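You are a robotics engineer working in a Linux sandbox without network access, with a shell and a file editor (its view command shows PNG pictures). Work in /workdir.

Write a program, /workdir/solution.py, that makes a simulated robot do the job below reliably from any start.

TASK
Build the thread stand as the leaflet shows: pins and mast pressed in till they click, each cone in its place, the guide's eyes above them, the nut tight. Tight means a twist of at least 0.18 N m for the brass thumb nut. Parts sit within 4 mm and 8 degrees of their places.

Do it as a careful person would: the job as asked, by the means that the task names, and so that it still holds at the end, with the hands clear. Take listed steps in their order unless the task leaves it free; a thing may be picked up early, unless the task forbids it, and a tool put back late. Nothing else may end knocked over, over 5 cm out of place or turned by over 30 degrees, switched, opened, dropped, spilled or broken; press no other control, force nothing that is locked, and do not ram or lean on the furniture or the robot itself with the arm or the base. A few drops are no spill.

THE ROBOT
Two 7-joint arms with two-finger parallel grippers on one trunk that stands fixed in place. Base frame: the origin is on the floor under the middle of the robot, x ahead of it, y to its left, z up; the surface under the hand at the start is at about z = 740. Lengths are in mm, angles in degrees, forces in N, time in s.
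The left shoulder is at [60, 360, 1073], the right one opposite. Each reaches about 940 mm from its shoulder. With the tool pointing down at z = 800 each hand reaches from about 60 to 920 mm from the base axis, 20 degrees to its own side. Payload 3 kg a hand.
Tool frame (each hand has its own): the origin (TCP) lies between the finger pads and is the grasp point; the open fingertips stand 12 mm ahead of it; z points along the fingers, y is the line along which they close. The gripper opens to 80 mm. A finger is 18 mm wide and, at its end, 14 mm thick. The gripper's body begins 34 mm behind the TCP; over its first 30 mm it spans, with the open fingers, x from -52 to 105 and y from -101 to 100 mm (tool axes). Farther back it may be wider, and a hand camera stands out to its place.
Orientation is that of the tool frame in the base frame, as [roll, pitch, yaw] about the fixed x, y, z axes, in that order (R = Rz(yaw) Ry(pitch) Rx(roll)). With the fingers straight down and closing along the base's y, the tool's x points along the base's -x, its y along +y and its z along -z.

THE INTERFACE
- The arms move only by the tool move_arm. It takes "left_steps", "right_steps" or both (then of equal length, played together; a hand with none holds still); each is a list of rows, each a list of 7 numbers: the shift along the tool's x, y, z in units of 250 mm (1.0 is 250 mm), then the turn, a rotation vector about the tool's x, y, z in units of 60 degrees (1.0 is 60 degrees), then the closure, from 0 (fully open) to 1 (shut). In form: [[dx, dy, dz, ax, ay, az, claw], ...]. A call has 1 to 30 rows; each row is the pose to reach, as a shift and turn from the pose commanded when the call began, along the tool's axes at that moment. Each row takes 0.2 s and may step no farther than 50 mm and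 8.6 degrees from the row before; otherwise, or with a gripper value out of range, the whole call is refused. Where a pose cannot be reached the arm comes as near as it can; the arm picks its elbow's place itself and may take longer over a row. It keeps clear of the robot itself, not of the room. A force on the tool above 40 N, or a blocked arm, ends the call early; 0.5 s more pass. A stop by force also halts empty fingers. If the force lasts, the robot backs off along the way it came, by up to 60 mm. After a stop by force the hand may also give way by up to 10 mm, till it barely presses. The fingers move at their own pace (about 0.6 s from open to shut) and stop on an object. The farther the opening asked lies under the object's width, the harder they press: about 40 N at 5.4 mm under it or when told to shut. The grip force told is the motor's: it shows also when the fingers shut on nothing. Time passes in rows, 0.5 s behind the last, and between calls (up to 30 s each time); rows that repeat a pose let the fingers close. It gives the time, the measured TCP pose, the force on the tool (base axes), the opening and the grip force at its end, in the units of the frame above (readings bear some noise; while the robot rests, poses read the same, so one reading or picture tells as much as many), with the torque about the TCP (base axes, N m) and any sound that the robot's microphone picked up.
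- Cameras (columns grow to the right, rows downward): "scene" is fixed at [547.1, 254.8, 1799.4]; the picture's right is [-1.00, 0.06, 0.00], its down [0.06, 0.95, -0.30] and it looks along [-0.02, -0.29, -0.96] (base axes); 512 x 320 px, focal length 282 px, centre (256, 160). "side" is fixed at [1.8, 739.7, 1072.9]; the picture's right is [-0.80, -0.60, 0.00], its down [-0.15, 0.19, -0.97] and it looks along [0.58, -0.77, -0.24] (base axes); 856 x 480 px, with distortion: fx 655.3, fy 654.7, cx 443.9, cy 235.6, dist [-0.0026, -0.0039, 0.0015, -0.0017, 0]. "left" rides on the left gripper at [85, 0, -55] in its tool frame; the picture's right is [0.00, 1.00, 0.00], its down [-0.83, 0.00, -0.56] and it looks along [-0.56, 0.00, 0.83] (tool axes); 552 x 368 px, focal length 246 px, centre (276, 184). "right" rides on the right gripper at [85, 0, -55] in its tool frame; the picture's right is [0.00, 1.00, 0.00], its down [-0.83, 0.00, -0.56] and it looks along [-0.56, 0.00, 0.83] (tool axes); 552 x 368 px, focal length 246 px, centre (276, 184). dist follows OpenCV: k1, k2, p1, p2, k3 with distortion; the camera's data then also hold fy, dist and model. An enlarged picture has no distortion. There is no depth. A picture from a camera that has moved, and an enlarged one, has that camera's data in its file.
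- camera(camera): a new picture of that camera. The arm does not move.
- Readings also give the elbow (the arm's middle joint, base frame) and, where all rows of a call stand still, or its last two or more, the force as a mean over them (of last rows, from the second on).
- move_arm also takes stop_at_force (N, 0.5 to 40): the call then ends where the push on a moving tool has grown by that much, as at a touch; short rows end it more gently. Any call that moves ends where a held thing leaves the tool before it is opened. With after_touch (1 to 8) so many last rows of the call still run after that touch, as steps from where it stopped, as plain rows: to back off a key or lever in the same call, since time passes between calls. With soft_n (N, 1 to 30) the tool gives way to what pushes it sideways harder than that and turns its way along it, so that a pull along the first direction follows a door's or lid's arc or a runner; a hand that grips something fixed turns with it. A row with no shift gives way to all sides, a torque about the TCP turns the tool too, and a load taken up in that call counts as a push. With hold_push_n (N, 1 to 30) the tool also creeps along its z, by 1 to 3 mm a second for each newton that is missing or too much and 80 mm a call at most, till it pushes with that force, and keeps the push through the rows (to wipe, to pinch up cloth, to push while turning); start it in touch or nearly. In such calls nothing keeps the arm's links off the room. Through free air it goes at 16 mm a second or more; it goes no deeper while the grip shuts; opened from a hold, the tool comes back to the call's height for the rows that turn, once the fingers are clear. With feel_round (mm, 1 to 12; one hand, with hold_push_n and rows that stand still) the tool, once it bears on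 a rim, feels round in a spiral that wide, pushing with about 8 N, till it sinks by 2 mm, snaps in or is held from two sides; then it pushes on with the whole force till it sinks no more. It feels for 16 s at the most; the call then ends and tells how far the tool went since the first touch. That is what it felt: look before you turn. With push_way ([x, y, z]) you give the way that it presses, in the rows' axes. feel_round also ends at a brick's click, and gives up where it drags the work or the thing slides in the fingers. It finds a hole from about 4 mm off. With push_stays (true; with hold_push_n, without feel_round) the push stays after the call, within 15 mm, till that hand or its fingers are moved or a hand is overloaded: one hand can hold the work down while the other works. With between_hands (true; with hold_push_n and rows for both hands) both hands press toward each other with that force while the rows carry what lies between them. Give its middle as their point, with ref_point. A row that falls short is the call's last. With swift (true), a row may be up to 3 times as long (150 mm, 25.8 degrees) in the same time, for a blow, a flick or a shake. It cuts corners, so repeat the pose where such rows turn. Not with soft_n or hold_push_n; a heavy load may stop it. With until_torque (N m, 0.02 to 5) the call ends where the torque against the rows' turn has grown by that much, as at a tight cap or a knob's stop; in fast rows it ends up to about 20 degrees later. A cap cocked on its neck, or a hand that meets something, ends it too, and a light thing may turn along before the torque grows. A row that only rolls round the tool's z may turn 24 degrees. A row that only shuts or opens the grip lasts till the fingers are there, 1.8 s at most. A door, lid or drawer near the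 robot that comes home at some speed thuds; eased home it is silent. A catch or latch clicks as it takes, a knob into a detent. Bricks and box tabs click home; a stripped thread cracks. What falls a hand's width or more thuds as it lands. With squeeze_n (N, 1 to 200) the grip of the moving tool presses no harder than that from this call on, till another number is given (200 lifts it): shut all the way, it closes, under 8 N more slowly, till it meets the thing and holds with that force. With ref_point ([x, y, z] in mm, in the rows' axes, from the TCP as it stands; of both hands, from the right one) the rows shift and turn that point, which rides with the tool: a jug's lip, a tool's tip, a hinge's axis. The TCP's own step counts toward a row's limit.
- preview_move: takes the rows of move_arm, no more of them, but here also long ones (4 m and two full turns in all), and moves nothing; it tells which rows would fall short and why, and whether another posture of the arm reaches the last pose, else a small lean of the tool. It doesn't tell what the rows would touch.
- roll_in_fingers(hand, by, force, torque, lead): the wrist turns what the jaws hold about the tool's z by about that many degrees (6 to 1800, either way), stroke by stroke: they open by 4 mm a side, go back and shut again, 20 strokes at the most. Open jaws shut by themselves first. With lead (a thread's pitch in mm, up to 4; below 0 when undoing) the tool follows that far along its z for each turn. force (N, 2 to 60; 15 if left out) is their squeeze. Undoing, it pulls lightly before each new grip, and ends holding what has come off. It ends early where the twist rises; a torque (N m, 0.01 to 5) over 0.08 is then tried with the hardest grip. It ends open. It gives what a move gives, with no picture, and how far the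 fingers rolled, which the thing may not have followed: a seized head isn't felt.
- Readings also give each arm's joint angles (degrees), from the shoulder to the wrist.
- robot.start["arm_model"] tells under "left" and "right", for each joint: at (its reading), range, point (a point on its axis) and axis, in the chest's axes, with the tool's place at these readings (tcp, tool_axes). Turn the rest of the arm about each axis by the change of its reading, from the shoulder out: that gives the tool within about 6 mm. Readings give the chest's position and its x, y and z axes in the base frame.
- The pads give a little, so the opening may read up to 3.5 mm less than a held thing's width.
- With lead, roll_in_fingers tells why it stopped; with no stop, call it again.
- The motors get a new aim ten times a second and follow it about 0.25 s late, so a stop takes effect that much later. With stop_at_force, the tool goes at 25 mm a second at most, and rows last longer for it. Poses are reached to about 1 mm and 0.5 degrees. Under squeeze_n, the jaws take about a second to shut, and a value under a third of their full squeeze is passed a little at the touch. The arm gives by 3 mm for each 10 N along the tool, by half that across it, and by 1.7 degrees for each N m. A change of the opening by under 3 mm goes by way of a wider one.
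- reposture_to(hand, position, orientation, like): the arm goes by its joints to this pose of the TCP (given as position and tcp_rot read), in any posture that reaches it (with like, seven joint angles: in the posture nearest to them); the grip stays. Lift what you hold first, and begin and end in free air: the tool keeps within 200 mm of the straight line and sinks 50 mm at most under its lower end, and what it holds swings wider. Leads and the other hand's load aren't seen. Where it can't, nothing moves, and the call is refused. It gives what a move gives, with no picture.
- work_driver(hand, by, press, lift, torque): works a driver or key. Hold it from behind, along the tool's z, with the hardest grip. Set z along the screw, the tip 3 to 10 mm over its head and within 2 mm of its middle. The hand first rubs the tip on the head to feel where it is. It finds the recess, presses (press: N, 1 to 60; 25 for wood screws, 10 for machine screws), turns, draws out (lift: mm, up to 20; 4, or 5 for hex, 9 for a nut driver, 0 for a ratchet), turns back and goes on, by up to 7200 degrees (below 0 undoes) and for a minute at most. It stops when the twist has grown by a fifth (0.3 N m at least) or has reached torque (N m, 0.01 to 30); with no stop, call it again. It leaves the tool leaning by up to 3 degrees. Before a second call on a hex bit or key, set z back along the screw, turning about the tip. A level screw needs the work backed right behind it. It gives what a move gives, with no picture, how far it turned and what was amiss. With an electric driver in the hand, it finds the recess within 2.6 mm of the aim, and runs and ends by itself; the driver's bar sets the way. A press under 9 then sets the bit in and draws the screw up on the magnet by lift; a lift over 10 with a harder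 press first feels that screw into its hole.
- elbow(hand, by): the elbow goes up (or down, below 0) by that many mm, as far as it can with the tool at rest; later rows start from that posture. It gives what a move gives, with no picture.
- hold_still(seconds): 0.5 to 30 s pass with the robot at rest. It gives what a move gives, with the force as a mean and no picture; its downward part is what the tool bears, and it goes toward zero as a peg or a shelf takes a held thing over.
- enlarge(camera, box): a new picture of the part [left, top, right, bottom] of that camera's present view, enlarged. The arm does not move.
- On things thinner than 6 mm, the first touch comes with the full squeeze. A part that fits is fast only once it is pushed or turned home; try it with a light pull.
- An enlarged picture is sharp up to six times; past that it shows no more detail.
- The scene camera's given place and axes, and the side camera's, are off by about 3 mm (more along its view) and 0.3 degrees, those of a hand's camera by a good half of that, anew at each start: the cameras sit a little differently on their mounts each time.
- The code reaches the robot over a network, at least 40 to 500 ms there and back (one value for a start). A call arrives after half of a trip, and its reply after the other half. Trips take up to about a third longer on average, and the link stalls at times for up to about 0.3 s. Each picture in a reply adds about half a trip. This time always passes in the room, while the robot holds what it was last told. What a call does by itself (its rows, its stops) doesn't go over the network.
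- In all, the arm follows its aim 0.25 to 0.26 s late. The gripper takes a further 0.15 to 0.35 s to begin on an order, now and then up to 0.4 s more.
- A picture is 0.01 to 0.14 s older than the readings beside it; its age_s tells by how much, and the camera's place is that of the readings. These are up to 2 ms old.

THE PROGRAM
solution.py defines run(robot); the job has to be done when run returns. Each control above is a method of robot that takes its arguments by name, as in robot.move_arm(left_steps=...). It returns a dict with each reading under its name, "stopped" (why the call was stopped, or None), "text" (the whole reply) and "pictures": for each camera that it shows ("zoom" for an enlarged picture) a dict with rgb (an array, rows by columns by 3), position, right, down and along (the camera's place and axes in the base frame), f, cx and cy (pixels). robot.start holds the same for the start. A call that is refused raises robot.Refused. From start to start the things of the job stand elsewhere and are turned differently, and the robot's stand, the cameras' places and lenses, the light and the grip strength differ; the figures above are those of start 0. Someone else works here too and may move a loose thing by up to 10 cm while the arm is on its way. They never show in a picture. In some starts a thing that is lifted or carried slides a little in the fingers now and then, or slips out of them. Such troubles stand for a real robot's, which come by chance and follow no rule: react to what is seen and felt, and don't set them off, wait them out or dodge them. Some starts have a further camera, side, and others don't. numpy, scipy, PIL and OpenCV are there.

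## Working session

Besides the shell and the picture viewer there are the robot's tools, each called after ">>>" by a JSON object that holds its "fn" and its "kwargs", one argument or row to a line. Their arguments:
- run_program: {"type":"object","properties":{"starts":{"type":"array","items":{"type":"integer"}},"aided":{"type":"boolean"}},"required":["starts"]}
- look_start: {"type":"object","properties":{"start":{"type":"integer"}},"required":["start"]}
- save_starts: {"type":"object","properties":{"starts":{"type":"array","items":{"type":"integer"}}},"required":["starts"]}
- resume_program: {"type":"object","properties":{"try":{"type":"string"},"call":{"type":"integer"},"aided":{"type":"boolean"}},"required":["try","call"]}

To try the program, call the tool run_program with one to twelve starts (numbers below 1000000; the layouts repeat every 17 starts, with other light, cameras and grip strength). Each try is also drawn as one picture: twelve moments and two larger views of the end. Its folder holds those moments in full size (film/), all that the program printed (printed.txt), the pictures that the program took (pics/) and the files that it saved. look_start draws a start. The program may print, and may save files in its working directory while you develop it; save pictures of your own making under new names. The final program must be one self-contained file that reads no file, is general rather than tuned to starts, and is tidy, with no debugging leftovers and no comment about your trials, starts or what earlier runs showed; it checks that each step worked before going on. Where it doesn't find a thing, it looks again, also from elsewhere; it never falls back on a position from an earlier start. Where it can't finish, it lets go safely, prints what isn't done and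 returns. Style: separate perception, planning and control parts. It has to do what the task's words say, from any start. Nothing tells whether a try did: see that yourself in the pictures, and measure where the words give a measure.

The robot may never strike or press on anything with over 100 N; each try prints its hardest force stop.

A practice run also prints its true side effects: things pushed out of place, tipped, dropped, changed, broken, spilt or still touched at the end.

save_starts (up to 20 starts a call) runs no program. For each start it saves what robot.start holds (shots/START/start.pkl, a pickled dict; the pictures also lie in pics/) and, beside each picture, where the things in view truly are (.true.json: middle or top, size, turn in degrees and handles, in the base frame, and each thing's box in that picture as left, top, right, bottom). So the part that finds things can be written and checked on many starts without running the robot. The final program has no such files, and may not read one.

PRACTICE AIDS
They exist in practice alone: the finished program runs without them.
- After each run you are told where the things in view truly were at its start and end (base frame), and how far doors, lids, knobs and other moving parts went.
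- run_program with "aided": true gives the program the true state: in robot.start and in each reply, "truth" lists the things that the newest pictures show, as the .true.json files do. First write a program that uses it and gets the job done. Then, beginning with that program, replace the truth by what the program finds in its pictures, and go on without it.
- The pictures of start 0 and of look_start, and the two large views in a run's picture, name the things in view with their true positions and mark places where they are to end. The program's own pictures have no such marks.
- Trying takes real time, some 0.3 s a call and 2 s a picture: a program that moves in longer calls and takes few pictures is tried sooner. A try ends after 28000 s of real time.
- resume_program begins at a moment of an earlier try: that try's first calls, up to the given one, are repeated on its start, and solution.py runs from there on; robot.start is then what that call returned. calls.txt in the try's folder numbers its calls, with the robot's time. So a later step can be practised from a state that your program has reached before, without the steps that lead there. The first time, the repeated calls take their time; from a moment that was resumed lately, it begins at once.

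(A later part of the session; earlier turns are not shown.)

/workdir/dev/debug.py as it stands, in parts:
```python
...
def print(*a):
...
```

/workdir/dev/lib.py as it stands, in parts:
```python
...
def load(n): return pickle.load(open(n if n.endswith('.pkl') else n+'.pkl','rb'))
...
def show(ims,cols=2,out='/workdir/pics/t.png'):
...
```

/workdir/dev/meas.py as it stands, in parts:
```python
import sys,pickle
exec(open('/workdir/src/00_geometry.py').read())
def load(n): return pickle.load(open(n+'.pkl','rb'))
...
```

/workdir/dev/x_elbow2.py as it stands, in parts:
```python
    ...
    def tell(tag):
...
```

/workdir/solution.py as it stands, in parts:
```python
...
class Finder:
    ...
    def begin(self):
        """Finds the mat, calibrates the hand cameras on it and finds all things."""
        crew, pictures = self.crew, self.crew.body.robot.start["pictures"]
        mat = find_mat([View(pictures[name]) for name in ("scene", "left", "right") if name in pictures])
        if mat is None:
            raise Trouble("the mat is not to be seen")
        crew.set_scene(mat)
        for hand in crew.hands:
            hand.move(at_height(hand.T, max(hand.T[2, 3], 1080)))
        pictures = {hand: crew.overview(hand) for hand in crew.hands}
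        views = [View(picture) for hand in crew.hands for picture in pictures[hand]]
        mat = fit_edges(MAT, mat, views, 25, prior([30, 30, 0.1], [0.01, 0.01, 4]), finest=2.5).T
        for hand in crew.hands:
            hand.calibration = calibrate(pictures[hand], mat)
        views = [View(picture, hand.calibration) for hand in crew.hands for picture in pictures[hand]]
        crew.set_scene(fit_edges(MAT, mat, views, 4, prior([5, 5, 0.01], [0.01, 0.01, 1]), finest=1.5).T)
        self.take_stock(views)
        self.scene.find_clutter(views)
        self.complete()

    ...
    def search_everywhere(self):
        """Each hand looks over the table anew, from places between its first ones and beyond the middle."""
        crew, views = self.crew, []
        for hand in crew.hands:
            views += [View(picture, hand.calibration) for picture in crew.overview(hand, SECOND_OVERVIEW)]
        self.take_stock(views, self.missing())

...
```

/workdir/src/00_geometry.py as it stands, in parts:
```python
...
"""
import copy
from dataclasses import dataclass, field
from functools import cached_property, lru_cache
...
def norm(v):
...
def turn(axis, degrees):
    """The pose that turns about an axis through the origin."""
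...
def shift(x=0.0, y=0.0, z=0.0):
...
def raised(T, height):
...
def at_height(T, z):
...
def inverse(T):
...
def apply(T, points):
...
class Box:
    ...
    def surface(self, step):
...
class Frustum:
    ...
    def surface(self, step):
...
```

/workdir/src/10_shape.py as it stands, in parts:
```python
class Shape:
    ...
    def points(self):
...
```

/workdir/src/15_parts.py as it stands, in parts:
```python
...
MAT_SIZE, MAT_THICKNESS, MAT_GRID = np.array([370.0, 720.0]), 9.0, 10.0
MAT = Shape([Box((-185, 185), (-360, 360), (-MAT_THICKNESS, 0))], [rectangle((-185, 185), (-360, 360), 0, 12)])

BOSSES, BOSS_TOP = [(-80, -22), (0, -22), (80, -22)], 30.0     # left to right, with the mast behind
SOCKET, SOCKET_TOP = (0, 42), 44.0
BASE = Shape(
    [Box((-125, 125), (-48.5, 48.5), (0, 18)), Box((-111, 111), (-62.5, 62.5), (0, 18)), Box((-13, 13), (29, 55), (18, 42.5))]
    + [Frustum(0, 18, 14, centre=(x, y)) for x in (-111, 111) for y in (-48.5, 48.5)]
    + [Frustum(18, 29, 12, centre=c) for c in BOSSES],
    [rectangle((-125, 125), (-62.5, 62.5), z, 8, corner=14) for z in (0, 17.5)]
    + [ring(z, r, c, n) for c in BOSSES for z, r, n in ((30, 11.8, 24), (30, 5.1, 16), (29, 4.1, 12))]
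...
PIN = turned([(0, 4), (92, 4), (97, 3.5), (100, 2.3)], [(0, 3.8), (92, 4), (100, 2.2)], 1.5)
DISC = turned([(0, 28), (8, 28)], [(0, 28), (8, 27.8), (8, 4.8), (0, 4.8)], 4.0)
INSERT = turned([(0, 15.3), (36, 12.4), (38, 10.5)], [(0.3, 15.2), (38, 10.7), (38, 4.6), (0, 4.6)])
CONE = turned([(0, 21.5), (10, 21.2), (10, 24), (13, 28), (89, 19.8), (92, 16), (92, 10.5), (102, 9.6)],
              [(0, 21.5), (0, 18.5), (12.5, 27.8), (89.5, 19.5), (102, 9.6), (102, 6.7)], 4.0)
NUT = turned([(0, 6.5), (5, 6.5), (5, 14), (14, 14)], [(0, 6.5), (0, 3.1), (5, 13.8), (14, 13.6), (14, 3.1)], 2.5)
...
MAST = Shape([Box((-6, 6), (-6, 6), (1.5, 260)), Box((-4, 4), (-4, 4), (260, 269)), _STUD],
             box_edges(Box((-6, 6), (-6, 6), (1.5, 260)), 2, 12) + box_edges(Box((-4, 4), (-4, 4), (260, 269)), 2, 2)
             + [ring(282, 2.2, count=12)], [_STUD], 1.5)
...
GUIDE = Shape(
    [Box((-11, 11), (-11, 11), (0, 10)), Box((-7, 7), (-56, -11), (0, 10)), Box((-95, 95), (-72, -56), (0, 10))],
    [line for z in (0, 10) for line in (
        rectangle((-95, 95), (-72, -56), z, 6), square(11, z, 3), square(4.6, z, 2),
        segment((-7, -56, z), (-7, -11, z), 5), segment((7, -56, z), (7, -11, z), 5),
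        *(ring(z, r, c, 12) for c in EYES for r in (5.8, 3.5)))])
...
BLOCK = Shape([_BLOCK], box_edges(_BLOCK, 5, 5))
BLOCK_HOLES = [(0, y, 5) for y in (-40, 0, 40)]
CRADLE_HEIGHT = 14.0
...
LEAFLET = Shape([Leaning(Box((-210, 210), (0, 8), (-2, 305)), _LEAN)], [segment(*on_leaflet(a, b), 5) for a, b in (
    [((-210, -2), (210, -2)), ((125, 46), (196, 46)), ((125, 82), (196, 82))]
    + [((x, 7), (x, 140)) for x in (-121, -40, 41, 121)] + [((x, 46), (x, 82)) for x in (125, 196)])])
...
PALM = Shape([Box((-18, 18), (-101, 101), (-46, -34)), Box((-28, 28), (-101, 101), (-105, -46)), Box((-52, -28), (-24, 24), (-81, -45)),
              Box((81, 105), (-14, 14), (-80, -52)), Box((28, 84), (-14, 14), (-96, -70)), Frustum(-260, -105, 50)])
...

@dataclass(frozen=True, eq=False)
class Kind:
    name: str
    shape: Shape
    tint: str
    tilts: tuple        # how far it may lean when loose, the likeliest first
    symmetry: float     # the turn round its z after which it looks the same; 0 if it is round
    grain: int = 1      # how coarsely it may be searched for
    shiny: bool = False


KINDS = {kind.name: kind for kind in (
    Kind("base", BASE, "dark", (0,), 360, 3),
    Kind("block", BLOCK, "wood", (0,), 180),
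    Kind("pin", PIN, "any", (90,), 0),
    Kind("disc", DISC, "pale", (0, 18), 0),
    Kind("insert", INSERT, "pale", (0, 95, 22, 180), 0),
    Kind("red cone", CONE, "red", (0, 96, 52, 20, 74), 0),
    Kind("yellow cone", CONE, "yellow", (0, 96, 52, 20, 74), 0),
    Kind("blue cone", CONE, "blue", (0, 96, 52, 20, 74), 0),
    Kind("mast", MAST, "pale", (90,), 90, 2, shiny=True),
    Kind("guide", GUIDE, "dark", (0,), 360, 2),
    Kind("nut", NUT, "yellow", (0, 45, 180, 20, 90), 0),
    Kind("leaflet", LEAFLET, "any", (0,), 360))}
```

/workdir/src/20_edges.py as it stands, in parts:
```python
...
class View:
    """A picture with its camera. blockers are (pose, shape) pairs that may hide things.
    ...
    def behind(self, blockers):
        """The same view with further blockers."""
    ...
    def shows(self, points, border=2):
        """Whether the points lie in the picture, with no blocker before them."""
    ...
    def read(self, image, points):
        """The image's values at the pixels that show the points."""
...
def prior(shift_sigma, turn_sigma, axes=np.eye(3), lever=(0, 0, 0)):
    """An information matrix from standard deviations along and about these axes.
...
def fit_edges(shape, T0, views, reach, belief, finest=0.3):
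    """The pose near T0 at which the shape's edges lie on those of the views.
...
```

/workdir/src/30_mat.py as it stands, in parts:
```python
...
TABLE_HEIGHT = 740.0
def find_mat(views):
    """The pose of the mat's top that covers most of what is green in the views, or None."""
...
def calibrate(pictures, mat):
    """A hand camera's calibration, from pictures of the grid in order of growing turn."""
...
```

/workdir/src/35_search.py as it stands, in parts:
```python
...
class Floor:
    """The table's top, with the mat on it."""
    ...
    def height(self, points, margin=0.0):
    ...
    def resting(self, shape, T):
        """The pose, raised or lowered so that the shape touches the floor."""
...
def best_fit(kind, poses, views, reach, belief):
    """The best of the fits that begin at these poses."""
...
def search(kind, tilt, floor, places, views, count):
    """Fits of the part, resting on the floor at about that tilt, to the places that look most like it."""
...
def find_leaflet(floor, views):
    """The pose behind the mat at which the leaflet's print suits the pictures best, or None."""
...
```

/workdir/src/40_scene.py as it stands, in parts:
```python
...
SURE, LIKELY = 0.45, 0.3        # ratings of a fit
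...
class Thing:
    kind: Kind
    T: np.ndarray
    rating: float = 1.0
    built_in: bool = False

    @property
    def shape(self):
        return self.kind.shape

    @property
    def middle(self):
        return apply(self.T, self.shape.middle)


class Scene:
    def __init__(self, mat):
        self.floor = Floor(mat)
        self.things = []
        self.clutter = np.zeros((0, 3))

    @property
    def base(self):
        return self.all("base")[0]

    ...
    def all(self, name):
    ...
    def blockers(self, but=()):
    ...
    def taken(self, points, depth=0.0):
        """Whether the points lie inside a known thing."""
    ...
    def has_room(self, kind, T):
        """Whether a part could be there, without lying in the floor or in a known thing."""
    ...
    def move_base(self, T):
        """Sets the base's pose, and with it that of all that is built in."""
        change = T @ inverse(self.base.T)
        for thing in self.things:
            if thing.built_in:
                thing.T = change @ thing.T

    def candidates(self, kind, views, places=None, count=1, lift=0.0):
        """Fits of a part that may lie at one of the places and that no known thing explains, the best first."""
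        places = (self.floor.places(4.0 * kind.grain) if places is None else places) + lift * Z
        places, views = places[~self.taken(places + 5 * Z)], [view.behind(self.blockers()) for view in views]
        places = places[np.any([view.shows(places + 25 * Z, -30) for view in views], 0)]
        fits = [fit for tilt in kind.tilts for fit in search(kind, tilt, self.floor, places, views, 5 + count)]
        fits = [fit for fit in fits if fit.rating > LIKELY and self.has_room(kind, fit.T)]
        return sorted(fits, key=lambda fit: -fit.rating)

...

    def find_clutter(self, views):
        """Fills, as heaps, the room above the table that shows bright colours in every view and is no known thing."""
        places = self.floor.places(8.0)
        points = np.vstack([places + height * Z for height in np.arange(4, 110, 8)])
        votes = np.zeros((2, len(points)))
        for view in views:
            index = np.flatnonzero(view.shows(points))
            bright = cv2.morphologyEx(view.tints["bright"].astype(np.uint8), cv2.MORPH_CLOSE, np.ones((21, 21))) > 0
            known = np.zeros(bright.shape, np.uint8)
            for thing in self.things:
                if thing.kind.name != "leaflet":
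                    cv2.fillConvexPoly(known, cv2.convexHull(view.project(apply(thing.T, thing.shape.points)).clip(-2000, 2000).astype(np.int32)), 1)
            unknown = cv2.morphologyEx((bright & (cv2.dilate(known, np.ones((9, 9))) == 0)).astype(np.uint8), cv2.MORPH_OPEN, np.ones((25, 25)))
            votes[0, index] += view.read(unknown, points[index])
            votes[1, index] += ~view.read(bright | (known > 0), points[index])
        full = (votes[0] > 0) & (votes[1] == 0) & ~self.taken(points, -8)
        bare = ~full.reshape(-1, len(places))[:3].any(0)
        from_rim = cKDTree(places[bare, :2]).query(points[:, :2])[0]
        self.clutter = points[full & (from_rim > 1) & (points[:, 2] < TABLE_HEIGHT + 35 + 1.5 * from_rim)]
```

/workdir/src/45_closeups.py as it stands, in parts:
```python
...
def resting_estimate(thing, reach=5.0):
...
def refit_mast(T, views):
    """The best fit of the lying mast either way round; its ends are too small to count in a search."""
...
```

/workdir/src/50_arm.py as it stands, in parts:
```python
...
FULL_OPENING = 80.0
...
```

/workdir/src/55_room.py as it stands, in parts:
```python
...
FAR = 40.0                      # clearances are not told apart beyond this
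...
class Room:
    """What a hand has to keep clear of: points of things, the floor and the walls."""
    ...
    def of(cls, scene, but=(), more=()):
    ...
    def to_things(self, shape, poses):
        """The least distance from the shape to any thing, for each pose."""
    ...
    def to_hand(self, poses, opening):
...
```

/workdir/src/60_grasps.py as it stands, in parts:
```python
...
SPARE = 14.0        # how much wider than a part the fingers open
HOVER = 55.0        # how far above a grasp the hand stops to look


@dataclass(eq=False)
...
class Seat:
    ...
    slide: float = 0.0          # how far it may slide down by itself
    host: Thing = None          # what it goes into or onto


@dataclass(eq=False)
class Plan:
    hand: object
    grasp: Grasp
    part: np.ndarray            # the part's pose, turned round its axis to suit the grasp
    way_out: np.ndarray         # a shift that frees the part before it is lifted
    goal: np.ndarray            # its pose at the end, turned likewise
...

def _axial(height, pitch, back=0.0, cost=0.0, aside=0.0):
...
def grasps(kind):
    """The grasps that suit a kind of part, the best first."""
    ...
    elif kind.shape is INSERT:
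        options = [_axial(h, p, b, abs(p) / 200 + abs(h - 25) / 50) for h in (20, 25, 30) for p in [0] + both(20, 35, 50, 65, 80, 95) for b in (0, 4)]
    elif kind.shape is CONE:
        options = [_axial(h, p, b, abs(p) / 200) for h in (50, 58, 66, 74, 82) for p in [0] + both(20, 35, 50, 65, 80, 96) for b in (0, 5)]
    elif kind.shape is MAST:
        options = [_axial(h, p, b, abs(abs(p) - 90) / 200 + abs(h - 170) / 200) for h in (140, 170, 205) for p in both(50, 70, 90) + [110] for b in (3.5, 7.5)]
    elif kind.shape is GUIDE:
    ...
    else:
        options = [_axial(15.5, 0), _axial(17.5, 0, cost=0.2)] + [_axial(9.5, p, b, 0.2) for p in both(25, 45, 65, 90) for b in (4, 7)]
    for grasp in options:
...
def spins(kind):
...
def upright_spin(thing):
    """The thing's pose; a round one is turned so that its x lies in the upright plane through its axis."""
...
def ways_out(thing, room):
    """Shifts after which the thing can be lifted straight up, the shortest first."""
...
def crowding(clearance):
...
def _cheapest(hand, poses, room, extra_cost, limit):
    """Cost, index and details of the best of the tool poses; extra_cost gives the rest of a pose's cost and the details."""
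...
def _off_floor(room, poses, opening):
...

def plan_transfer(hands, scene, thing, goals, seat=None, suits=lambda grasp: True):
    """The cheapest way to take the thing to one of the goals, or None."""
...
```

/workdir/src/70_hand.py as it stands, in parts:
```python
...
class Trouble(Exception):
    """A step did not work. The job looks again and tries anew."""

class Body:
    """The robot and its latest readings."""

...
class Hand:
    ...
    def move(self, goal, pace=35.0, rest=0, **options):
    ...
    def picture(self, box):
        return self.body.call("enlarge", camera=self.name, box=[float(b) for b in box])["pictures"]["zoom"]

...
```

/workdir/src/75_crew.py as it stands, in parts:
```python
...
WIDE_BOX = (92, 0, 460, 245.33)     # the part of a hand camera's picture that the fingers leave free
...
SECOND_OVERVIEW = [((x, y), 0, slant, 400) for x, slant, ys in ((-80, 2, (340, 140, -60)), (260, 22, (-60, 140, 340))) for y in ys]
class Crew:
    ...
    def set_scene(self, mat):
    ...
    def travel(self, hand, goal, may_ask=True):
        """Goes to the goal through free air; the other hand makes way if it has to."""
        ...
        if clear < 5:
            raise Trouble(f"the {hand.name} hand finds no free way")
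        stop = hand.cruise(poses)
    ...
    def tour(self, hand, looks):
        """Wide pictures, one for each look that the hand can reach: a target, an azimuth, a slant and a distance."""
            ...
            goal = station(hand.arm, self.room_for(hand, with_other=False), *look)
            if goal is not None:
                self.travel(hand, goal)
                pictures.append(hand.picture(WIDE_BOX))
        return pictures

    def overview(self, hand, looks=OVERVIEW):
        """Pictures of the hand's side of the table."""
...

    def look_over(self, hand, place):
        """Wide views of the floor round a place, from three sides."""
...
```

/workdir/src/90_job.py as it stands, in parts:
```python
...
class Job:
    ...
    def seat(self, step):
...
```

```bash
cd /workdir; export OMP_NUM_THREADS=1 OPENBLAS_NUM_THREADS=1; cat > dev/mkscene.py <<'EOF'
"""mkscene.py RUNDIR.. : store the first state of a run as its layout's scene"""
import sys,glob,pickle
for d in sys.argv[1:]:
    s=pickle.load(open(sorted(glob.glob(d+'/state*.pkl'))[0],'rb')); n=int(d.rstrip('/').split('start')[1])%17
    pickle.dump((s['mat'],[t[:2] for t in s['things']],s['clutter']),open(f'/workdir/data/scene{n}.pkl','wb')); print(n,end=' ')
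EOF
python3 dev/mkscene.py runs/021_* runs/017_start0 runs/017_start3 runs/017_start6
python3 - <<'EOF'
p='src/15_parts.py'; s=open(p).read()
a=s.index('@dataclass(frozen=True, eq=False)\nclass Kind')
s=s[:a]+'''@dataclass(frozen=True, eq=False)
class Kind:
    name: str
    shape: Shape
    tint: str
    tilts: tuple        # how far it may lean when loose, the likeliest first
    symmetry: float     # the turn round its z after which it looks the same; 0 if it is round
    rests: tuple = ()   # the tilts at which it may be left on the mat, the handiest first
    grain: int = 1      # how coarsely it may be searched for
    shiny: bool = False


KINDS = {kind.name: kind for kind in (
    Kind("base", BASE, "dark", (0,), 360, grain=3),
    Kind("block", BLOCK, "wood", (0,), 180),
    Kind("pin", PIN, "any", (90,), 0, (90,)),
    Kind("disc", DISC, "pale", (0, 18), 0, (0,)),
    Kind("insert", INSERT, "pale", (0, 95, 22, 180), 0, (0, 95)),
    *(Kind(f"{colour} cone", CONE, colour, (0, 96, 52, 20, 74), 0, (0, 96)) for colour in ("red", "yellow", "blue")),
    Kind("mast", MAST, "pale", (90,), 90, (90,), grain=2, shiny=True),
    Kind("guide", GUIDE, "dark", (0,), 360, (0,), grain=2),
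    Kind("nut", NUT, "yellow", (0, 45, 180, 20, 90), 0, (0, 90)),
    Kind("leaflet", LEAFLET, "any", (0,), 360))}
'''
open(p,'w').write(s)

p='src/40_scene.py'; s=open(p).read()
s=s.replace('''    built_in: bool = False

''','''    built_in: bool = False
    detours: int = 0        # how often it has been set down elsewhere

''')
s=s.replace('''                thing.T = change @ thing.T
''','''                thing.T = change @ thing.T
        self.floor.layers[1:] = [(inverse(T), np.array([125, 62.5]), T[2, 3] + PLATE_TOP)]
''')
open(p,'w').write(s)
p='src/15_parts.py'; s=open(p).read()
s=s.replace("SOCKET, SOCKET_TOP = (0, 42), 44.0\n","SOCKET, PLATE_TOP = (0, 42), 18.0\n").replace("BOSSES, BOSS_TOP = [(-80, -22), (0, -22), (80, -22)], 30.0     #","BOSSES = [(-80, -22), (0, -22), (80, -22)]      #")
open(p,'w').write(s)

p='src/60_grasps.py'; s=open(p).read()
s=s.replace('''HOVER = 55.0        # how far above a grasp the hand stops to look
''','''HOVER = 55.0        # how far above a grasp the hand stops to look
EASY = 3.5          # the cost of a plan that needs no second thought
''')
s=s.replace('''    host: Thing = None          # what it goes into or onto
''','''    host: Thing = None          # what it goes into or onto
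    axial: bool = False         # whether the fingers have to point along the part's axis
''')
s=s.replace('''class Plan:
    hand: object
''','''class Plan:
    thing: Thing
    seat: Seat                  # None if the thing is only set down elsewhere
    hand: object
''')
s=s.replace('''for h in (20, 25, 30) for p in [0] + both(20, 35, 50, 65, 80, 95) for b in (0, 4)]
''','''for h in (20, 25, 30) for p in [0] + both(20, 35, 50, 65, 80, 95) for b in (0, 4)]
        options += [_axial(h, p, 4, 0.8) for h in (12, 18) for p in both(115, 135, 180)]
''')
s=s.replace('''for p in [0] + both(20, 35, 50, 65, 80, 96) for b in (0, 5)]
''','''for p in [0] + both(20, 35, 50, 65, 80, 96) for b in (0, 5)]
        options += [_axial(h, p, b, 0.6) for h in (22, 36, 50) for p in both(96, 112, 128) for b in (3, 8)]
''')
s=s.replace("for p in both(25, 45, 65, 90) for b in (4, 7)]","for p in both(25, 45, 65, 90, 135) for b in (4, 7)]")
a=s.index('def plan_transfer(')
s=s[:a]+'''def plan_transfer(hands, scene, thing, goals, seat=None, failed=()):
    """The cheapest way to take the thing to one of the goals, or None. Plans like the failed ones cost more."""
    host = seat.host if seat and seat.host.kind.name != "base" else None
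    pick_room, place_room = Room.of(scene, but=[thing]), Room.of(scene, but=[thing, host])
    itself = Room(scene.floor, [apply(thing.T, thing.shape.points)])
    its_host = Room(scene.floor, [apply(host.T, host.shape.surface(2.0))] if host else [])
    exits = ways_out(thing, pick_room)
    sunk = np.clip(scene.floor.resting(thing.shape, thing.T)[2, 3] - thing.T[2, 3], 0, 1.5)
    parts = np.array([raised(upright_spin(thing), sunk) @ spin for spin in spins(thing.kind)])
    all_ends = np.array([goal @ spin for goal in goals for spin in spins(thing.kind)])
    slide = seat.slide if seat else 0
    levels = np.array([0, 6, 12, 18, 24, 34, 46, 60, 80, 105])
    levels = levels[levels <= (seat.depth if seat else 0) + 46]
    best = None
    for grasp in grasps(thing.kind):
        if seat and (seat.axial and grasp.pitch or abs(grasp.pitch) > 110):
            continue
        opening = min(grasp.width + SPARE, FULL_OPENING)
        lever = apply(grasp.T, [0, 0, 3]) - thing.shape.middle
        cost = grasp.cost + norm((thing.T[:3, :3] @ lever)[:2]) / 60 * (thing.shape is CONE)
        picks = parts[_off_floor(pick_room, parts @ grasp.T, opening)]
        ends = all_ends[_off_floor(place_room, shift(0, 0, slide) @ all_ends @ grasp.T, opening)]

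        def pick_cost(i):
            path = [raised(picks[i] @ grasp.T, h) for h in (0, 10, 22, 36, HOVER)]
            if itself.to_hand(path, opening).min() < 1.5:
                return np.inf, None
            clear = pick_room.to_hand(path, opening).min()
            outs = [pick_room.to_hand([shift(*way) @ T for T in path], grasp.width).min() if way.any() else FAR for way in exits]
            return crowding(min(clear, max(outs))), exits[int(np.argmax(outs))]

        def place_cost(i):
            path = [raised(ends[i] @ grasp.T, h) for h in levels]
            clear = np.where(_off_floor(place_room, path, opening) & (its_host.to_things(PALM, path) > 3), place_room.to_hand(path, opening), 0)
            costs = crowding(np.minimum.accumulate(clear[::-1])[::-1]) + np.where(levels <= slide, levels / 40, np.inf)
            return costs.min(), levels[costs.argmin()]

        for hand in hands if len(ends) else ():
            own = cost + sum(plan.hand is hand and abs(plan.grasp.pitch - grasp.pitch) < 12 for plan in failed)
            limit = (best.cost if best else 8.0) - own
            first, pick, way_out = _cheapest(hand, picks @ grasp.T, pick_room, pick_cost, limit)
            if pick is not None:
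                second, place, drop = _cheapest(hand, ends @ grasp.T, place_room, place_cost, limit - first)
                if place is not None:
                    best = Plan(thing, seat, hand, grasp, picks[pick], way_out, ends[place], drop, own + first + second)
    return best


def free_spots(scene, thing, tilt, count=3):
    """Poses on the mat, with much room round them and not far from the thing. Lying, it points about toward the robot."""
    shape, floor = thing.shape, scene.floor
    places = floor.places(25.0)
    places = places[floor.height(places, -45) == floor.mat[2, 3]]
    room = np.minimum(cKDTree(Room.of(scene, but=[thing]).points[:, :2]).query(places[:, :2])[0], 125)
    merit = room - np.linalg.norm(places - thing.middle, axis=1) / 12
    chosen = []
    for i in np.argsort(-merit):
        if len(chosen) < count and all(norm(places[i] - other) > 70 for other in chosen):
            chosen.append(places[i])
    yaws = (135, 180, 225) if tilt else (0, 90, 180, 270) if thing.kind.symmetry else (0,)
    poses = [floor.resting(shape, shift(*place) @ turn(Z, yaw) @ turn(Y, tilt) @ shift(*-shape.middle)) for place in chosen for yaw in yaws]
    return [T for T, clear in zip(poses, Room.of(scene, but=[thing]).to_things(shape, poses)) if clear > 15]


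def plan_detour(hands, scene, thing, failed):
    """A way to leave the thing where it can be taken better, or None."""
    for tilt in thing.kind.rests if thing.detours < 3 else ():
        spots = free_spots(scene, thing, tilt)
        plan = spots and plan_transfer(hands, scene, thing, spots, failed=failed)
        if plan:
            return plan
    return None


def plan_step(hands, scene, things, seat, failed):
    """The next move toward getting one of the things to the seat: straight, by a detour, or after clearing a neighbour away."""
    for thing in things:
        direct = plan_transfer(hands, scene, thing, [scene.base.T @ seat.T], seat, failed)
        if direct and (direct.cost < EASY or thing.detours > 1 or thing.shape in (PIN, MAST)):
            return direct
        detour = plan_detour(hands, scene, thing, failed)
        if direct or detour:
            return detour if detour and (not direct or detour.cost + 1.5 < direct.cost) else direct
    distance = lambda other: min(norm(other.middle - thing.middle) for thing in things)
    neighbours = [other for other in scene.things if other.kind.rests and not other.built_in and other not in things and distance(other) < 170]
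    return next(filter(None, (plan_detour(hands, scene, other, failed) for other in sorted(neighbours, key=distance))), None)
'''
open(p,'w').write(s)
EOF
cat > src/80_finder.py <<'EOF'


# ======================================================================================
# Control: finding the things, at the start and whenever one is not where it was
# ======================================================================================

STOCK = {"leaflet": 1, "base": 1, "block": 1, "red cone": 1, "yellow cone": 1, "blue cone": 1, "mast": 1,
         "guide": 1, "disc": 3, "insert": 3, "nut": 1, "pin": 3}


class Finder:
    def __init__(self, crew):
        self.crew = crew

    @property
    def scene(self):
        return self.crew.scene

    def begin(self):
        """Finds the mat, calibrates the hand cameras on it and finds all things."""
        crew, pictures = self.crew, self.crew.body.robot.start["pictures"]
        mat = find_mat([View(pictures[name]) for name in ("scene", "left", "right") if name in pictures])
        if mat is None:
            raise Trouble("the mat is not to be seen")
        crew.set_scene(mat)
        for hand in crew.hands:
            hand.move(at_height(hand.T, max(hand.T[2, 3], 1080)))
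        pictures = {hand: crew.overview(hand) for hand in crew.hands}
        views = [View(picture) for hand in crew.hands for picture in pictures[hand]]
        mat = fit_edges(MAT, mat, views, 25, prior([30, 30, 0.1], [0.01, 0.01, 4]), finest=2.5).T
        for hand in crew.hands:
            hand.calibration = calibrate(pictures[hand], mat)
        views = [View(picture, hand.calibration) for hand in crew.hands for picture in pictures[hand]]
        crew.set_scene(fit_edges(MAT, mat, views, 4, prior([5, 5, 0.01], [0.01, 0.01, 1]), finest=1.5).T)
        self.take_stock(views)
        self.scene.find_clutter(views)
        for thing in [thing for thing in self.scene.things if thing.rating < SURE and thing.kind.rests]:
            self.review(thing, everywhere=False)
        if self.missing():
            self.search_everywhere()

    def missing(self):
        return [name for name, count in STOCK.items() if len(self.scene.all(name)) < count]

    def take_stock(self, views, near=None, radius=0.0):
        """Adds to the scene what it lacks and the views show."""
        scene = self.scene
        for name in STOCK:
            kind, count = KINDS[name], STOCK[name] - len(scene.all(name))
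            if count <= 0:
                continue
            places = scene.floor.places(4.0 * kind.grain, near, radius)
            if name == "leaflet":
                T = find_leaflet(scene.floor, views)
                scene.things += [] if T is None else [Thing(kind, T)]
            elif name == "mast":
                for thing in scene.find(kind, views, places, lift=CRADLE_HEIGHT) or scene.find(kind, views, places):
                    thing.T = refit_mast(thing.T, [v for v in views if v.shows(apply(thing.T, MAST.core)).any()]).T
            else:
                for thing in scene.find(kind, views, places, count):
                    if name == "block":
                        scene.things += [Thing(KINDS["pin"], thing.T @ shift(*hole)) for hole in BLOCK_HOLES]
                    elif name == "base":
                        thing.built_in = True
                        scene.move_base(thing.T)

    def search_everywhere(self):
        """Each hand looks over the table anew, from places between its first ones and beyond the middle."""
        crew = self.crew
        self.take_stock([View(picture, hand.calibration) for hand in crew.hands for picture in crew.overview(hand, SECOND_OVERVIEW)])

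    def review(self, thing, everywhere=True):
        """Looks round a thing's last place and finds anew whatever is not where it was."""
        crew, scene = self.crew, self.scene
        place = np.r_[thing.middle[:2], scene.floor.mat[2, 3]]
        views = crew.look_over(place)
        if not scene.confirms(scene.base, views) or thing is scene.base:
            scene.find_base(views)
        for other in [other for other in scene.things if other.kind.rests and not other.built_in]:
            if not scene.confirms(other, views, needs_proof=other is thing):
                scene.things.remove(other)
        self.take_stock(views, place, 260)
        if everywhere and self.missing():
            self.search_everywhere()
EOF
python3 - <<'EOF'
p='/workdir/src/40_scene.py'; s=open(p).read()
a=s.index('    def candidates('); b=s.index('    def find_clutter(')
s=s[:a]+'''    def confirms(self, thing, views, needs_proof=False):
        """Whether the views bear the thing's pose out or, if it needs no proof, can't tell."""
        views = [view.behind(self.blockers(but=[thing])) for view in views]
        views = [view for view in views if view.shows(apply(thing.T, thing.shape.core)).mean() > 0.5]
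        if not views:
            return not needs_proof
        fit = best_fit(thing.kind, [thing.T], views, 3, resting_estimate(thing, 2.0).belief)
        if fit.rating > SURE and not thing.built_in:
            thing.T, thing.rating = fit.T, fit.rating
        return fit.rating > (SURE if needs_proof else 0.8 * LIKELY) or in_block(thing)

    def find(self, kind, views, places, count=1, lift=0.0):
        """Adds up to count things of that kind that lie at these places and are no known thing, and gives them."""
        places, views = places[~self.taken(places + (5 + lift) * Z)] + lift * Z, [view.behind(self.blockers()) for view in views]
        places = places[np.any([view.shows(places + 25 * Z, -30) for view in views], 0)] if views else places[:0]
        fits = [fit for tilt in kind.tilts for fit in search(kind, tilt, self.floor, places, views, 5 + count)]
        found = []
        for fit in sorted(fits, key=lambda fit: -fit.rating):
            if len(found) < count and fit.rating > LIKELY and self.has_room(kind, fit.T):
                found.append(Thing(kind, fit.T, fit.rating))
                self.things.append(found[-1])
        return found

    def find_base(self, views):
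        """Looks for the base, with what is built in, round its last place."""
        floor = Floor(self.floor.mat)
        fits = search(KINDS["base"], 0, floor, floor.places(12.0, self.base.middle, 140), views, 8)
        fit = max(fits, key=lambda fit: fit.rating, default=None)
        if fit and fit.rating > LIKELY:
            self.move_base(fit.T)

'''+s[b:]
s=s.replace('''class Scene:
''','''def in_block(thing):
    return thing.shape is PIN and thing.T[2, 2] > 0.99 and thing.T[2, 3] < TABLE_HEIGHT + MAT_THICKNESS + 12


class Scene:
''')
open(p,'w').write(s)

p='/workdir/src/75_crew.py'; s=open(p).read()
a=s.index('    def look_over(')
s=s[:a]+'''    def look_over(self, place):
        """Wide views of the floor round a place, from three sides."""
        views = []
        for hand in sorted(self.hands, key=lambda hand: -hand.side * place[1]):
            if len(views) < 2:
                views += [View(picture, hand.calibration) for picture in self.tour(hand, [(place, azimuth, 18, 370) for azimuth in (-70, 0, 70)])]
        return views
'''
s=s.replace('''            if goal is not None:
                self.travel(hand, goal)
                pictures.append(hand.picture(WIDE_BOX))
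''','''            if goal is not None:
                with contextlib.suppress(NoWay):
                    self.travel(hand, goal)
                    pictures.append(hand.picture(WIDE_BOX))
''')
s=s.replace('''raise Trouble(f"the {hand.name} hand finds no free way")''','''raise NoWay(f"the {hand.name} hand finds no free way")''')
open(p,'w').write(s)
p='/workdir/src/00_geometry.py'; s=open(p).read()
s=s.replace("import copy\n","import contextlib\nimport copy\n")
open(p,'w').write(s)
p='/workdir/src/70_hand.py'; s=open(p).read()
s=s.replace('''class Body:
''','''class NoWay(Trouble):
    """There is no free way to a pose; the arm has not moved."""


class Moved(Trouble):
    """A thing is not where it was."""

    def __init__(self, thing):
        super().__init__(f"the {thing.kind.name} is not where it was")
        self.thing = thing


class Body:
''')
open(p,'w').write(s)
EOF
grep -n "BOSS_TOP\|SOCKET_TOP" src/*
```

```text
1 2 5 10 0 3 6 
```

```bash
cd /workdir; grep -ah "on_post" runs/017_start{0,3,6}/log.txt | cut -c1-150 | awk '{print $1,$3,$5,$11,$12,$13,$14,$15,$16,$17,$18}' | sed 's/f[0-9]*_on_post_//' | sort | cut -c1-75 | paste - - ; grep -a -A22 "STEP mast" runs/017_start3/log.txt | cut -c1-190 | tail -5;  grep -a "snap\|stop_at_force': 1[26]" runs/017_start3/log.txt | cut -c1-200
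```

```text
bluecone 0.53 0.93 d [0.44 0.51 0.09] [-0.64 1.09 0.01] tilt	bluecone 0.56 0.92 [-1.17 1.13 -0.63] [-0.04 -0.59 0.03] tilt 0.1
bluecone 0.62 0.86 [-0.83 -0.04 -0.11] [-0.12 -0.85 -0.01] tilt 0.2	disc 0.62 0.85 [-1.42 0.15 0.09] [ 0.72 -0.44 -0.01] tilt
disc 0.64 0.83 [-0.68 -0.1 0.34] [-0.04 -0.12 0. ] tilt	disc 0.70 0.88 d [ 0.42 -0. 0.08] [-0.08 -1.3 0.
disc 0.70 0.91 [-0.51 0.4 0.33] [-0. -0.79 0.01] tilt 0.1	disc 0.72 0.83 d [-0.7 0.1 -0.51] [ 0.28 -0.65 0.01]
disc 0.73 0.88 d [-0.68 0.55 -0.33] [ 0.24 0.47 -0.01]	disc 0.75 0.83 [-0.39 0.25 0.15] [ 0.29 -0.63 -0.01] tilt
disc 0.78 0.91 [0.61 0.44 0.22] [-0.13 -0.59 -0. ] tilt	disc 0.80 0.84 [0.06 0.7 0.56] [ 0.06 -0.58 -0.01] tilt
insert 0.49 0.72 d [0.34 0.52 0.2 ] [ 0.06 0.09	insert 0.55 0.87 [ 0.25 -0.7 0.31] [-0.81 0.39 0. ]
insert 0.60 0.72 [0.86 0.49 0.18] [ 0.02 0.41 -0. ]	insert 0.61 0.64 [-0.23 0.49 0.09] [ 1.82 -1.11 -0.02] tilt
insert 0.61 0.71 d [0.2 0.96 0.53] [ 1.31 -1.53 -0.02]	insert 0.61 0.87 [0.18 0.58 0.78] [ 1.37 -0.86 -0.02] tilt
insert 0.62 0.73 [-0.96 0.2 -0.1 ] [ 0.09 -0.71 -0.	insert 0.67 0.79 [0.06 0.63 0.77] [ 1.28 -1.67 -0.02] tilt
insert 0.67 0.82 [0.98 1.15 0.23] [ 0.35 -0.92 -0.01] tilt	mast 0.21 0.22 [-0.31 0.7 -0.01] [-0.7 -0.04 -1.02] tilt 0.3
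mast 0.23 0.23 [-1.2 -0.4 -0.01] [ 0.11 -0.29 -0.16] tilt	mast 0.31 0.27 [ 1.15 -2.3 0.18] [-0.74 0.06 0.79] tilt
pin 0.64 0.84 [ 1.16 -1.58 0.17] [-0.11 0.48 -0. ]	pin 0.65 0.86 d [ 0.91 -1.02 0.88] [-0.69 -0.61 0.
pin 0.66 0.84 [ 0.48 -0.66 0.26] [-0.03 0.42 -0. ]	pin 0.66 0.86 [ 1.07 -0.62 0.84] [ 0.53 1.08 -0.
pin 0.66 0.86 [ 1.32 -1.16 1.07] [ 0.56 0.81 -0.	pin 0.67 0.84 [ 0.05 -0.62 0.09] [-0.24 -0.38 -0. ]
pin 0.69 0.86 [ 0.1 -0.19 0.72] [-0.32 -0.35 0. ]	pin 0.71 0.84 d [ 1.15 -2.19 0.01] [ 1.36 0.48
pin 0.73 0.79 [ 0.84 -0.85 -0.93] [ 0.24 0.52 -0.	redcone 0.51 0.85 [-0.05 -1.3 -0. ] [-0.01 -0.51 -0.02] tilt
redcone 0.54 0.95 [-1.02 -0.53 0.08] [ 0.03 -0.77 -0.02] tilt	redcone 0.64 0.91 [-0.08 0.3 0.47] [ 0.15 -0.87 0. ]
yellowcone 0.59 0.93 [-1.46 1.07 -0.07] [ 0.05 -0.8 0.03] tilt	yellowcone 0.64 0.80 [-2.38 -0.96 0.04] [-0.1 -0.51 0.02] tilt 0.4
yellowcone 0.65 0.87 [ 0.22 -0.47 -0.2 ] [-0.02 -0.78 -0.	
f102_loose_base r 0.49 seen 0.28 at [549.11 121.43 749.14] d [0.29 0.45 0.05] [-0.18 -0.27  0.88] tilt 0.5 ERR [ 0.3  0.5 -0.6] tilt 0
  c453 t941 r move 1  [509.2, 118.1, 981.5] F [-0.7, 0.5, -0.9] op 11.2  stops so far: 9
  c454 t942 r move 2  [507.5, 118.5, 974.2] F [1.0, -0.5, -1.7] op 11.2  stops so far: 9
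  c455 t947 l move 18  [538.7, 295.5, 885.1] F [-0.1, 0.2, 0.7] op 54.2  stops so far: 9
  c457 t953 l move 20  [291.7, 60.2, 988.5] F [-0.2, 0.7, 0.5] op 54.2  stops so far: 9
  c49 t104 l move 3 {'stop_at_force': 12} [647.7, 329.8, 851.0] F [0.7, -0.6, 0.1] op 7.1  
  c69 t137 l move 3 {'stop_at_force': 12} [570.6, 40.3, 850.1] F [0.6, -0.8, 7.5] op 7.1  heard: snap
  c71 t141 l move 6 {'stop_at_force': 12} [569.8, 39.8, 904.3] F [0.2, 0.0, 0.6] op 19.0  
  c80 t153 l move 3 {'stop_at_force': 12} [647.7, 370.6, 850.8] F [0.0, -0.3, -0.6] op 7.2  
  c98 t187 l move 3 {'stop_at_force': 12} [572.1, 119.4, 850.3] F [2.1, -1.0, -3.2] op 7.2 stopped in row 3 (left hand): the force on the tool changed by as much as was asked; the commanded pose now l
  c99 t189 l move 5 {'stop_at_force': 16} [571.3, 119.0, 849.2] F [0.4, 1.9, 7.0] op 7.2  
  c100 t190 l move 6 {'stop_at_force': 22} [572.3, 118.1, 847.1] F [-1.6, 2.9, 18.8] op 7.2  heard: snap
  c102 t195 l move 6 {'stop_at_force': 12} [571.3, 120.2, 897.6] F [0.4, 0.1, -1.3] op 19.3  
  c112 t208 l move 3 {'stop_at_force': 12} [647.7, 410.2, 850.5] F [1.2, -0.5, -0.4] op 7.1  
  c128 t227 l move 3 {'stop_at_force': 12} [574.6, 200.5, 850.6] F [-0.8, -0.9, 7.6] op 7.1  
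  c129 t228 l move 5 {'stop_at_force': 16} [574.3, 200.4, 848.3] F [-1.3, -1.0, 16.1] op 7.1  heard: snap
  c131 t234 l move 6 {'stop_at_force': 12} [573.8, 200.2, 900.2] F [0.4, 0.1, 0.3] op 19.0  
  c143 t256 l move 3 {'stop_at_force': 12} [524.3, 302.0, 780.1] F [-0.2, 0.0, -0.2] op 53.2  
  c164 t297 l move 11 {'stop_at_force': 12} [567.0, 38.7, 903.4] F [0.7, 0.0, -1.0] op 66.7  
  c176 t327 l move 3 {'stop_at_force': 12} [548.2, 426.9, 778.8] F [0.6, 0.0, 0.0] op 53.1  
  c200 t369 l move 11 {'stop_at_force': 12} [576.5, 123.0, 901.0] F [-0.6, 1.4, 0.1] op 67.3  
  c209 t384 l move 3 {'stop_at_force': 12} [443.7, 551.1, 770.7] F [0.2, -0.6, 0.5] op 54.6  
  c229 t419 l move 11 {'stop_at_force': 12} [574.9, 203.7, 901.3] F [-0.3, -0.7, -0.4] op 66.4  
  c239 t446 r move 3 {'stop_at_force': 12} [658.8, -92.9, 797.3] F [0.2, -1.2, -1.5] op 24.7  
  c259 t480 r move 7 {'stop_at_force': 12} [572.5, 41.3, 903.1] F [-0.8, 0.3, 0.9] op 37.9  
  c269 t512 r move 3 {'stop_at_force': 12} [398.5, -207.3, 792.2] F [0.5, -0.2, 0.3] op 25.9  
  c289 t555 r move 9 {'stop_at_force': 12} [569.3, 121.5, 903.2] F [0.6, -1.0, 0.3] op 39.7  
  c335 t729 r move 3 {'stop_at_force': 12} [672.8, -206.3, 794.6] F [-0.4, 0.3, -0.6] op 25.1  stops so far: 9
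  c353 t756 r move 7 {'stop_at_force': 12} [574.0, 201.0, 903.3] F [0.0, -0.2, 0.1] op 38.5  stops so far: 9
  c362 t770 r move 3 {'stop_at_force': 12} [548.2, -123.8, 845.5] F [0.2, 0.9, -1.1] op 40.6  stops so far: 9
  c379 t795 r move 7 {'stop_at_force': 12} [571.3, 41.6, 930.6] F [0.3, 1.0, -0.9] op 54.9  stops so far: 9
  c389 t814 l move 3 {'stop_at_force': 12} [380.9, -77.3, 846.3] F [-0.3, -0.4, -1.0] op 41.5  stops so far: 9
  c405 t842 l move 6 {'stop_at_force': 12} [571.3, 124.3, 925.8] F [-0.1, -0.1, 0.6] op 54.4  stops so far: 9
  c415 t864 l move 3 {'stop_at_force': 12} [683.8, 50.9, 847.0] F [0.9, 0.3, -0.9] op 41.5  stops so far: 9
  c433 t898 l move 7 {'stop_at_force': 12} [573.4, 201.6, 929.2] F [-0.3, -0.5, 0.4] op 54.2  stops so far: 9
  c445 t916 r move 3 {'stop_at_force': 12} [377.3, 264.7, 788.5] F [-0.1, 0.0, -0.9] op 11.2  stops so far: 9
  c465 t964 r move 8 {'stop_at_force': 12} [507.4, 118.6, 938.1] F [-0.1, 0.8, 1.7] op 11.2  stops so far: 9
  c466 t966 r move 5 {'stop_at_force': 16} [506.8, 117.8, 936.9] F [-4.2, -4.6, 12.8] op 11.2  heard: snap | stops so far: 9
  c468 t970 r move 5 {'stop_at_force': 12} [507.7, 77.3, 947.6] F [-0.5, 0.5, 0.2] op 23.7  stops so far: 9
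  c484 t1002 r move 3 {'stop_at_force': 12} [390.1, 78.8, 778.7] F [0.0, -0.2, 0.2] op 13.1  stops so far: 9
  c496 t1038 r move 5 {'stop_at_force': 12} [388.5, 78.2, 809.5] F [1.3, -0.5, 0.1] op 24.8  stops so far: 9
  c520 t1090 r move 3 {'stop_at_force': 12} [389.3, 78.4, 778.5] F [0.3, -0.6, 0.0] op 13.2  stops so far: 9
  c532 t1126 r move 5 {'stop_at_force': 12} [389.3, 79.1, 811.0] F [0.6, -0.1, 1.6] op 25.1  stops so far: 9
  c556 t1179 r move 3 {'stop_at_force': 12} [391.7, 80.6, 778.8] F [-0.8, 0.1, -0.4] op 13.4  stops so far: 9
  c569 t1217 r move 5 {'stop_at_force': 12} [391.1, 80.7, 805.9] F [0.4, 0.5, 0.3] op 25.1  stops so far: 9
  c595 t1276 r move 3 {'stop_at_force': 12} [391.3, 80.4, 777.3] F [0.6, 0.1, 0.0] op 13.2  stops so far: 9
  c608 t1314 r move 5 {'stop_at_force': 12} [389.6, 80.6, 810.7] F [0.8, 0.8, -0.5] op 25.1  stops so far: 9
  c633 t1367 r move 3 {'stop_at_force': 12} [392.2, 81.4, 778.0] F [-1.2, -0.5, 0.0] op 13.3  stops so far: 9
  c646 t1405 r move 5 {'stop_at_force': 12} [391.5, 81.8, 811.6] F [-0.3, 0.2, -0.6] op 25.2  stops so far: 9
  c671 t1460 r move 3 {'stop_at_force': 12} [392.0, 82.2, 778.0] F [-1.1, -0.8, -0.5] op 13.1  stops so far: 9
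  c683 t1497 r move 5 {'stop_at_force': 12} [391.7, 81.3, 809.5] F [-1.2, 0.1, -0.7] op 25.2  stops so far: 9
  c707 t1550 r move 3 {'stop_at_force': 12} [394.9, 82.9, 778.7] F [0.3, 0.6, -0.4] op 13.1  stops so far: 9
  c719 t1589 r move 5 {'stop_at_force': 12} [393.4, 82.1, 808.0] F [-0.1, -0.3, -0.1] op 25.0  stops so far: 9
```

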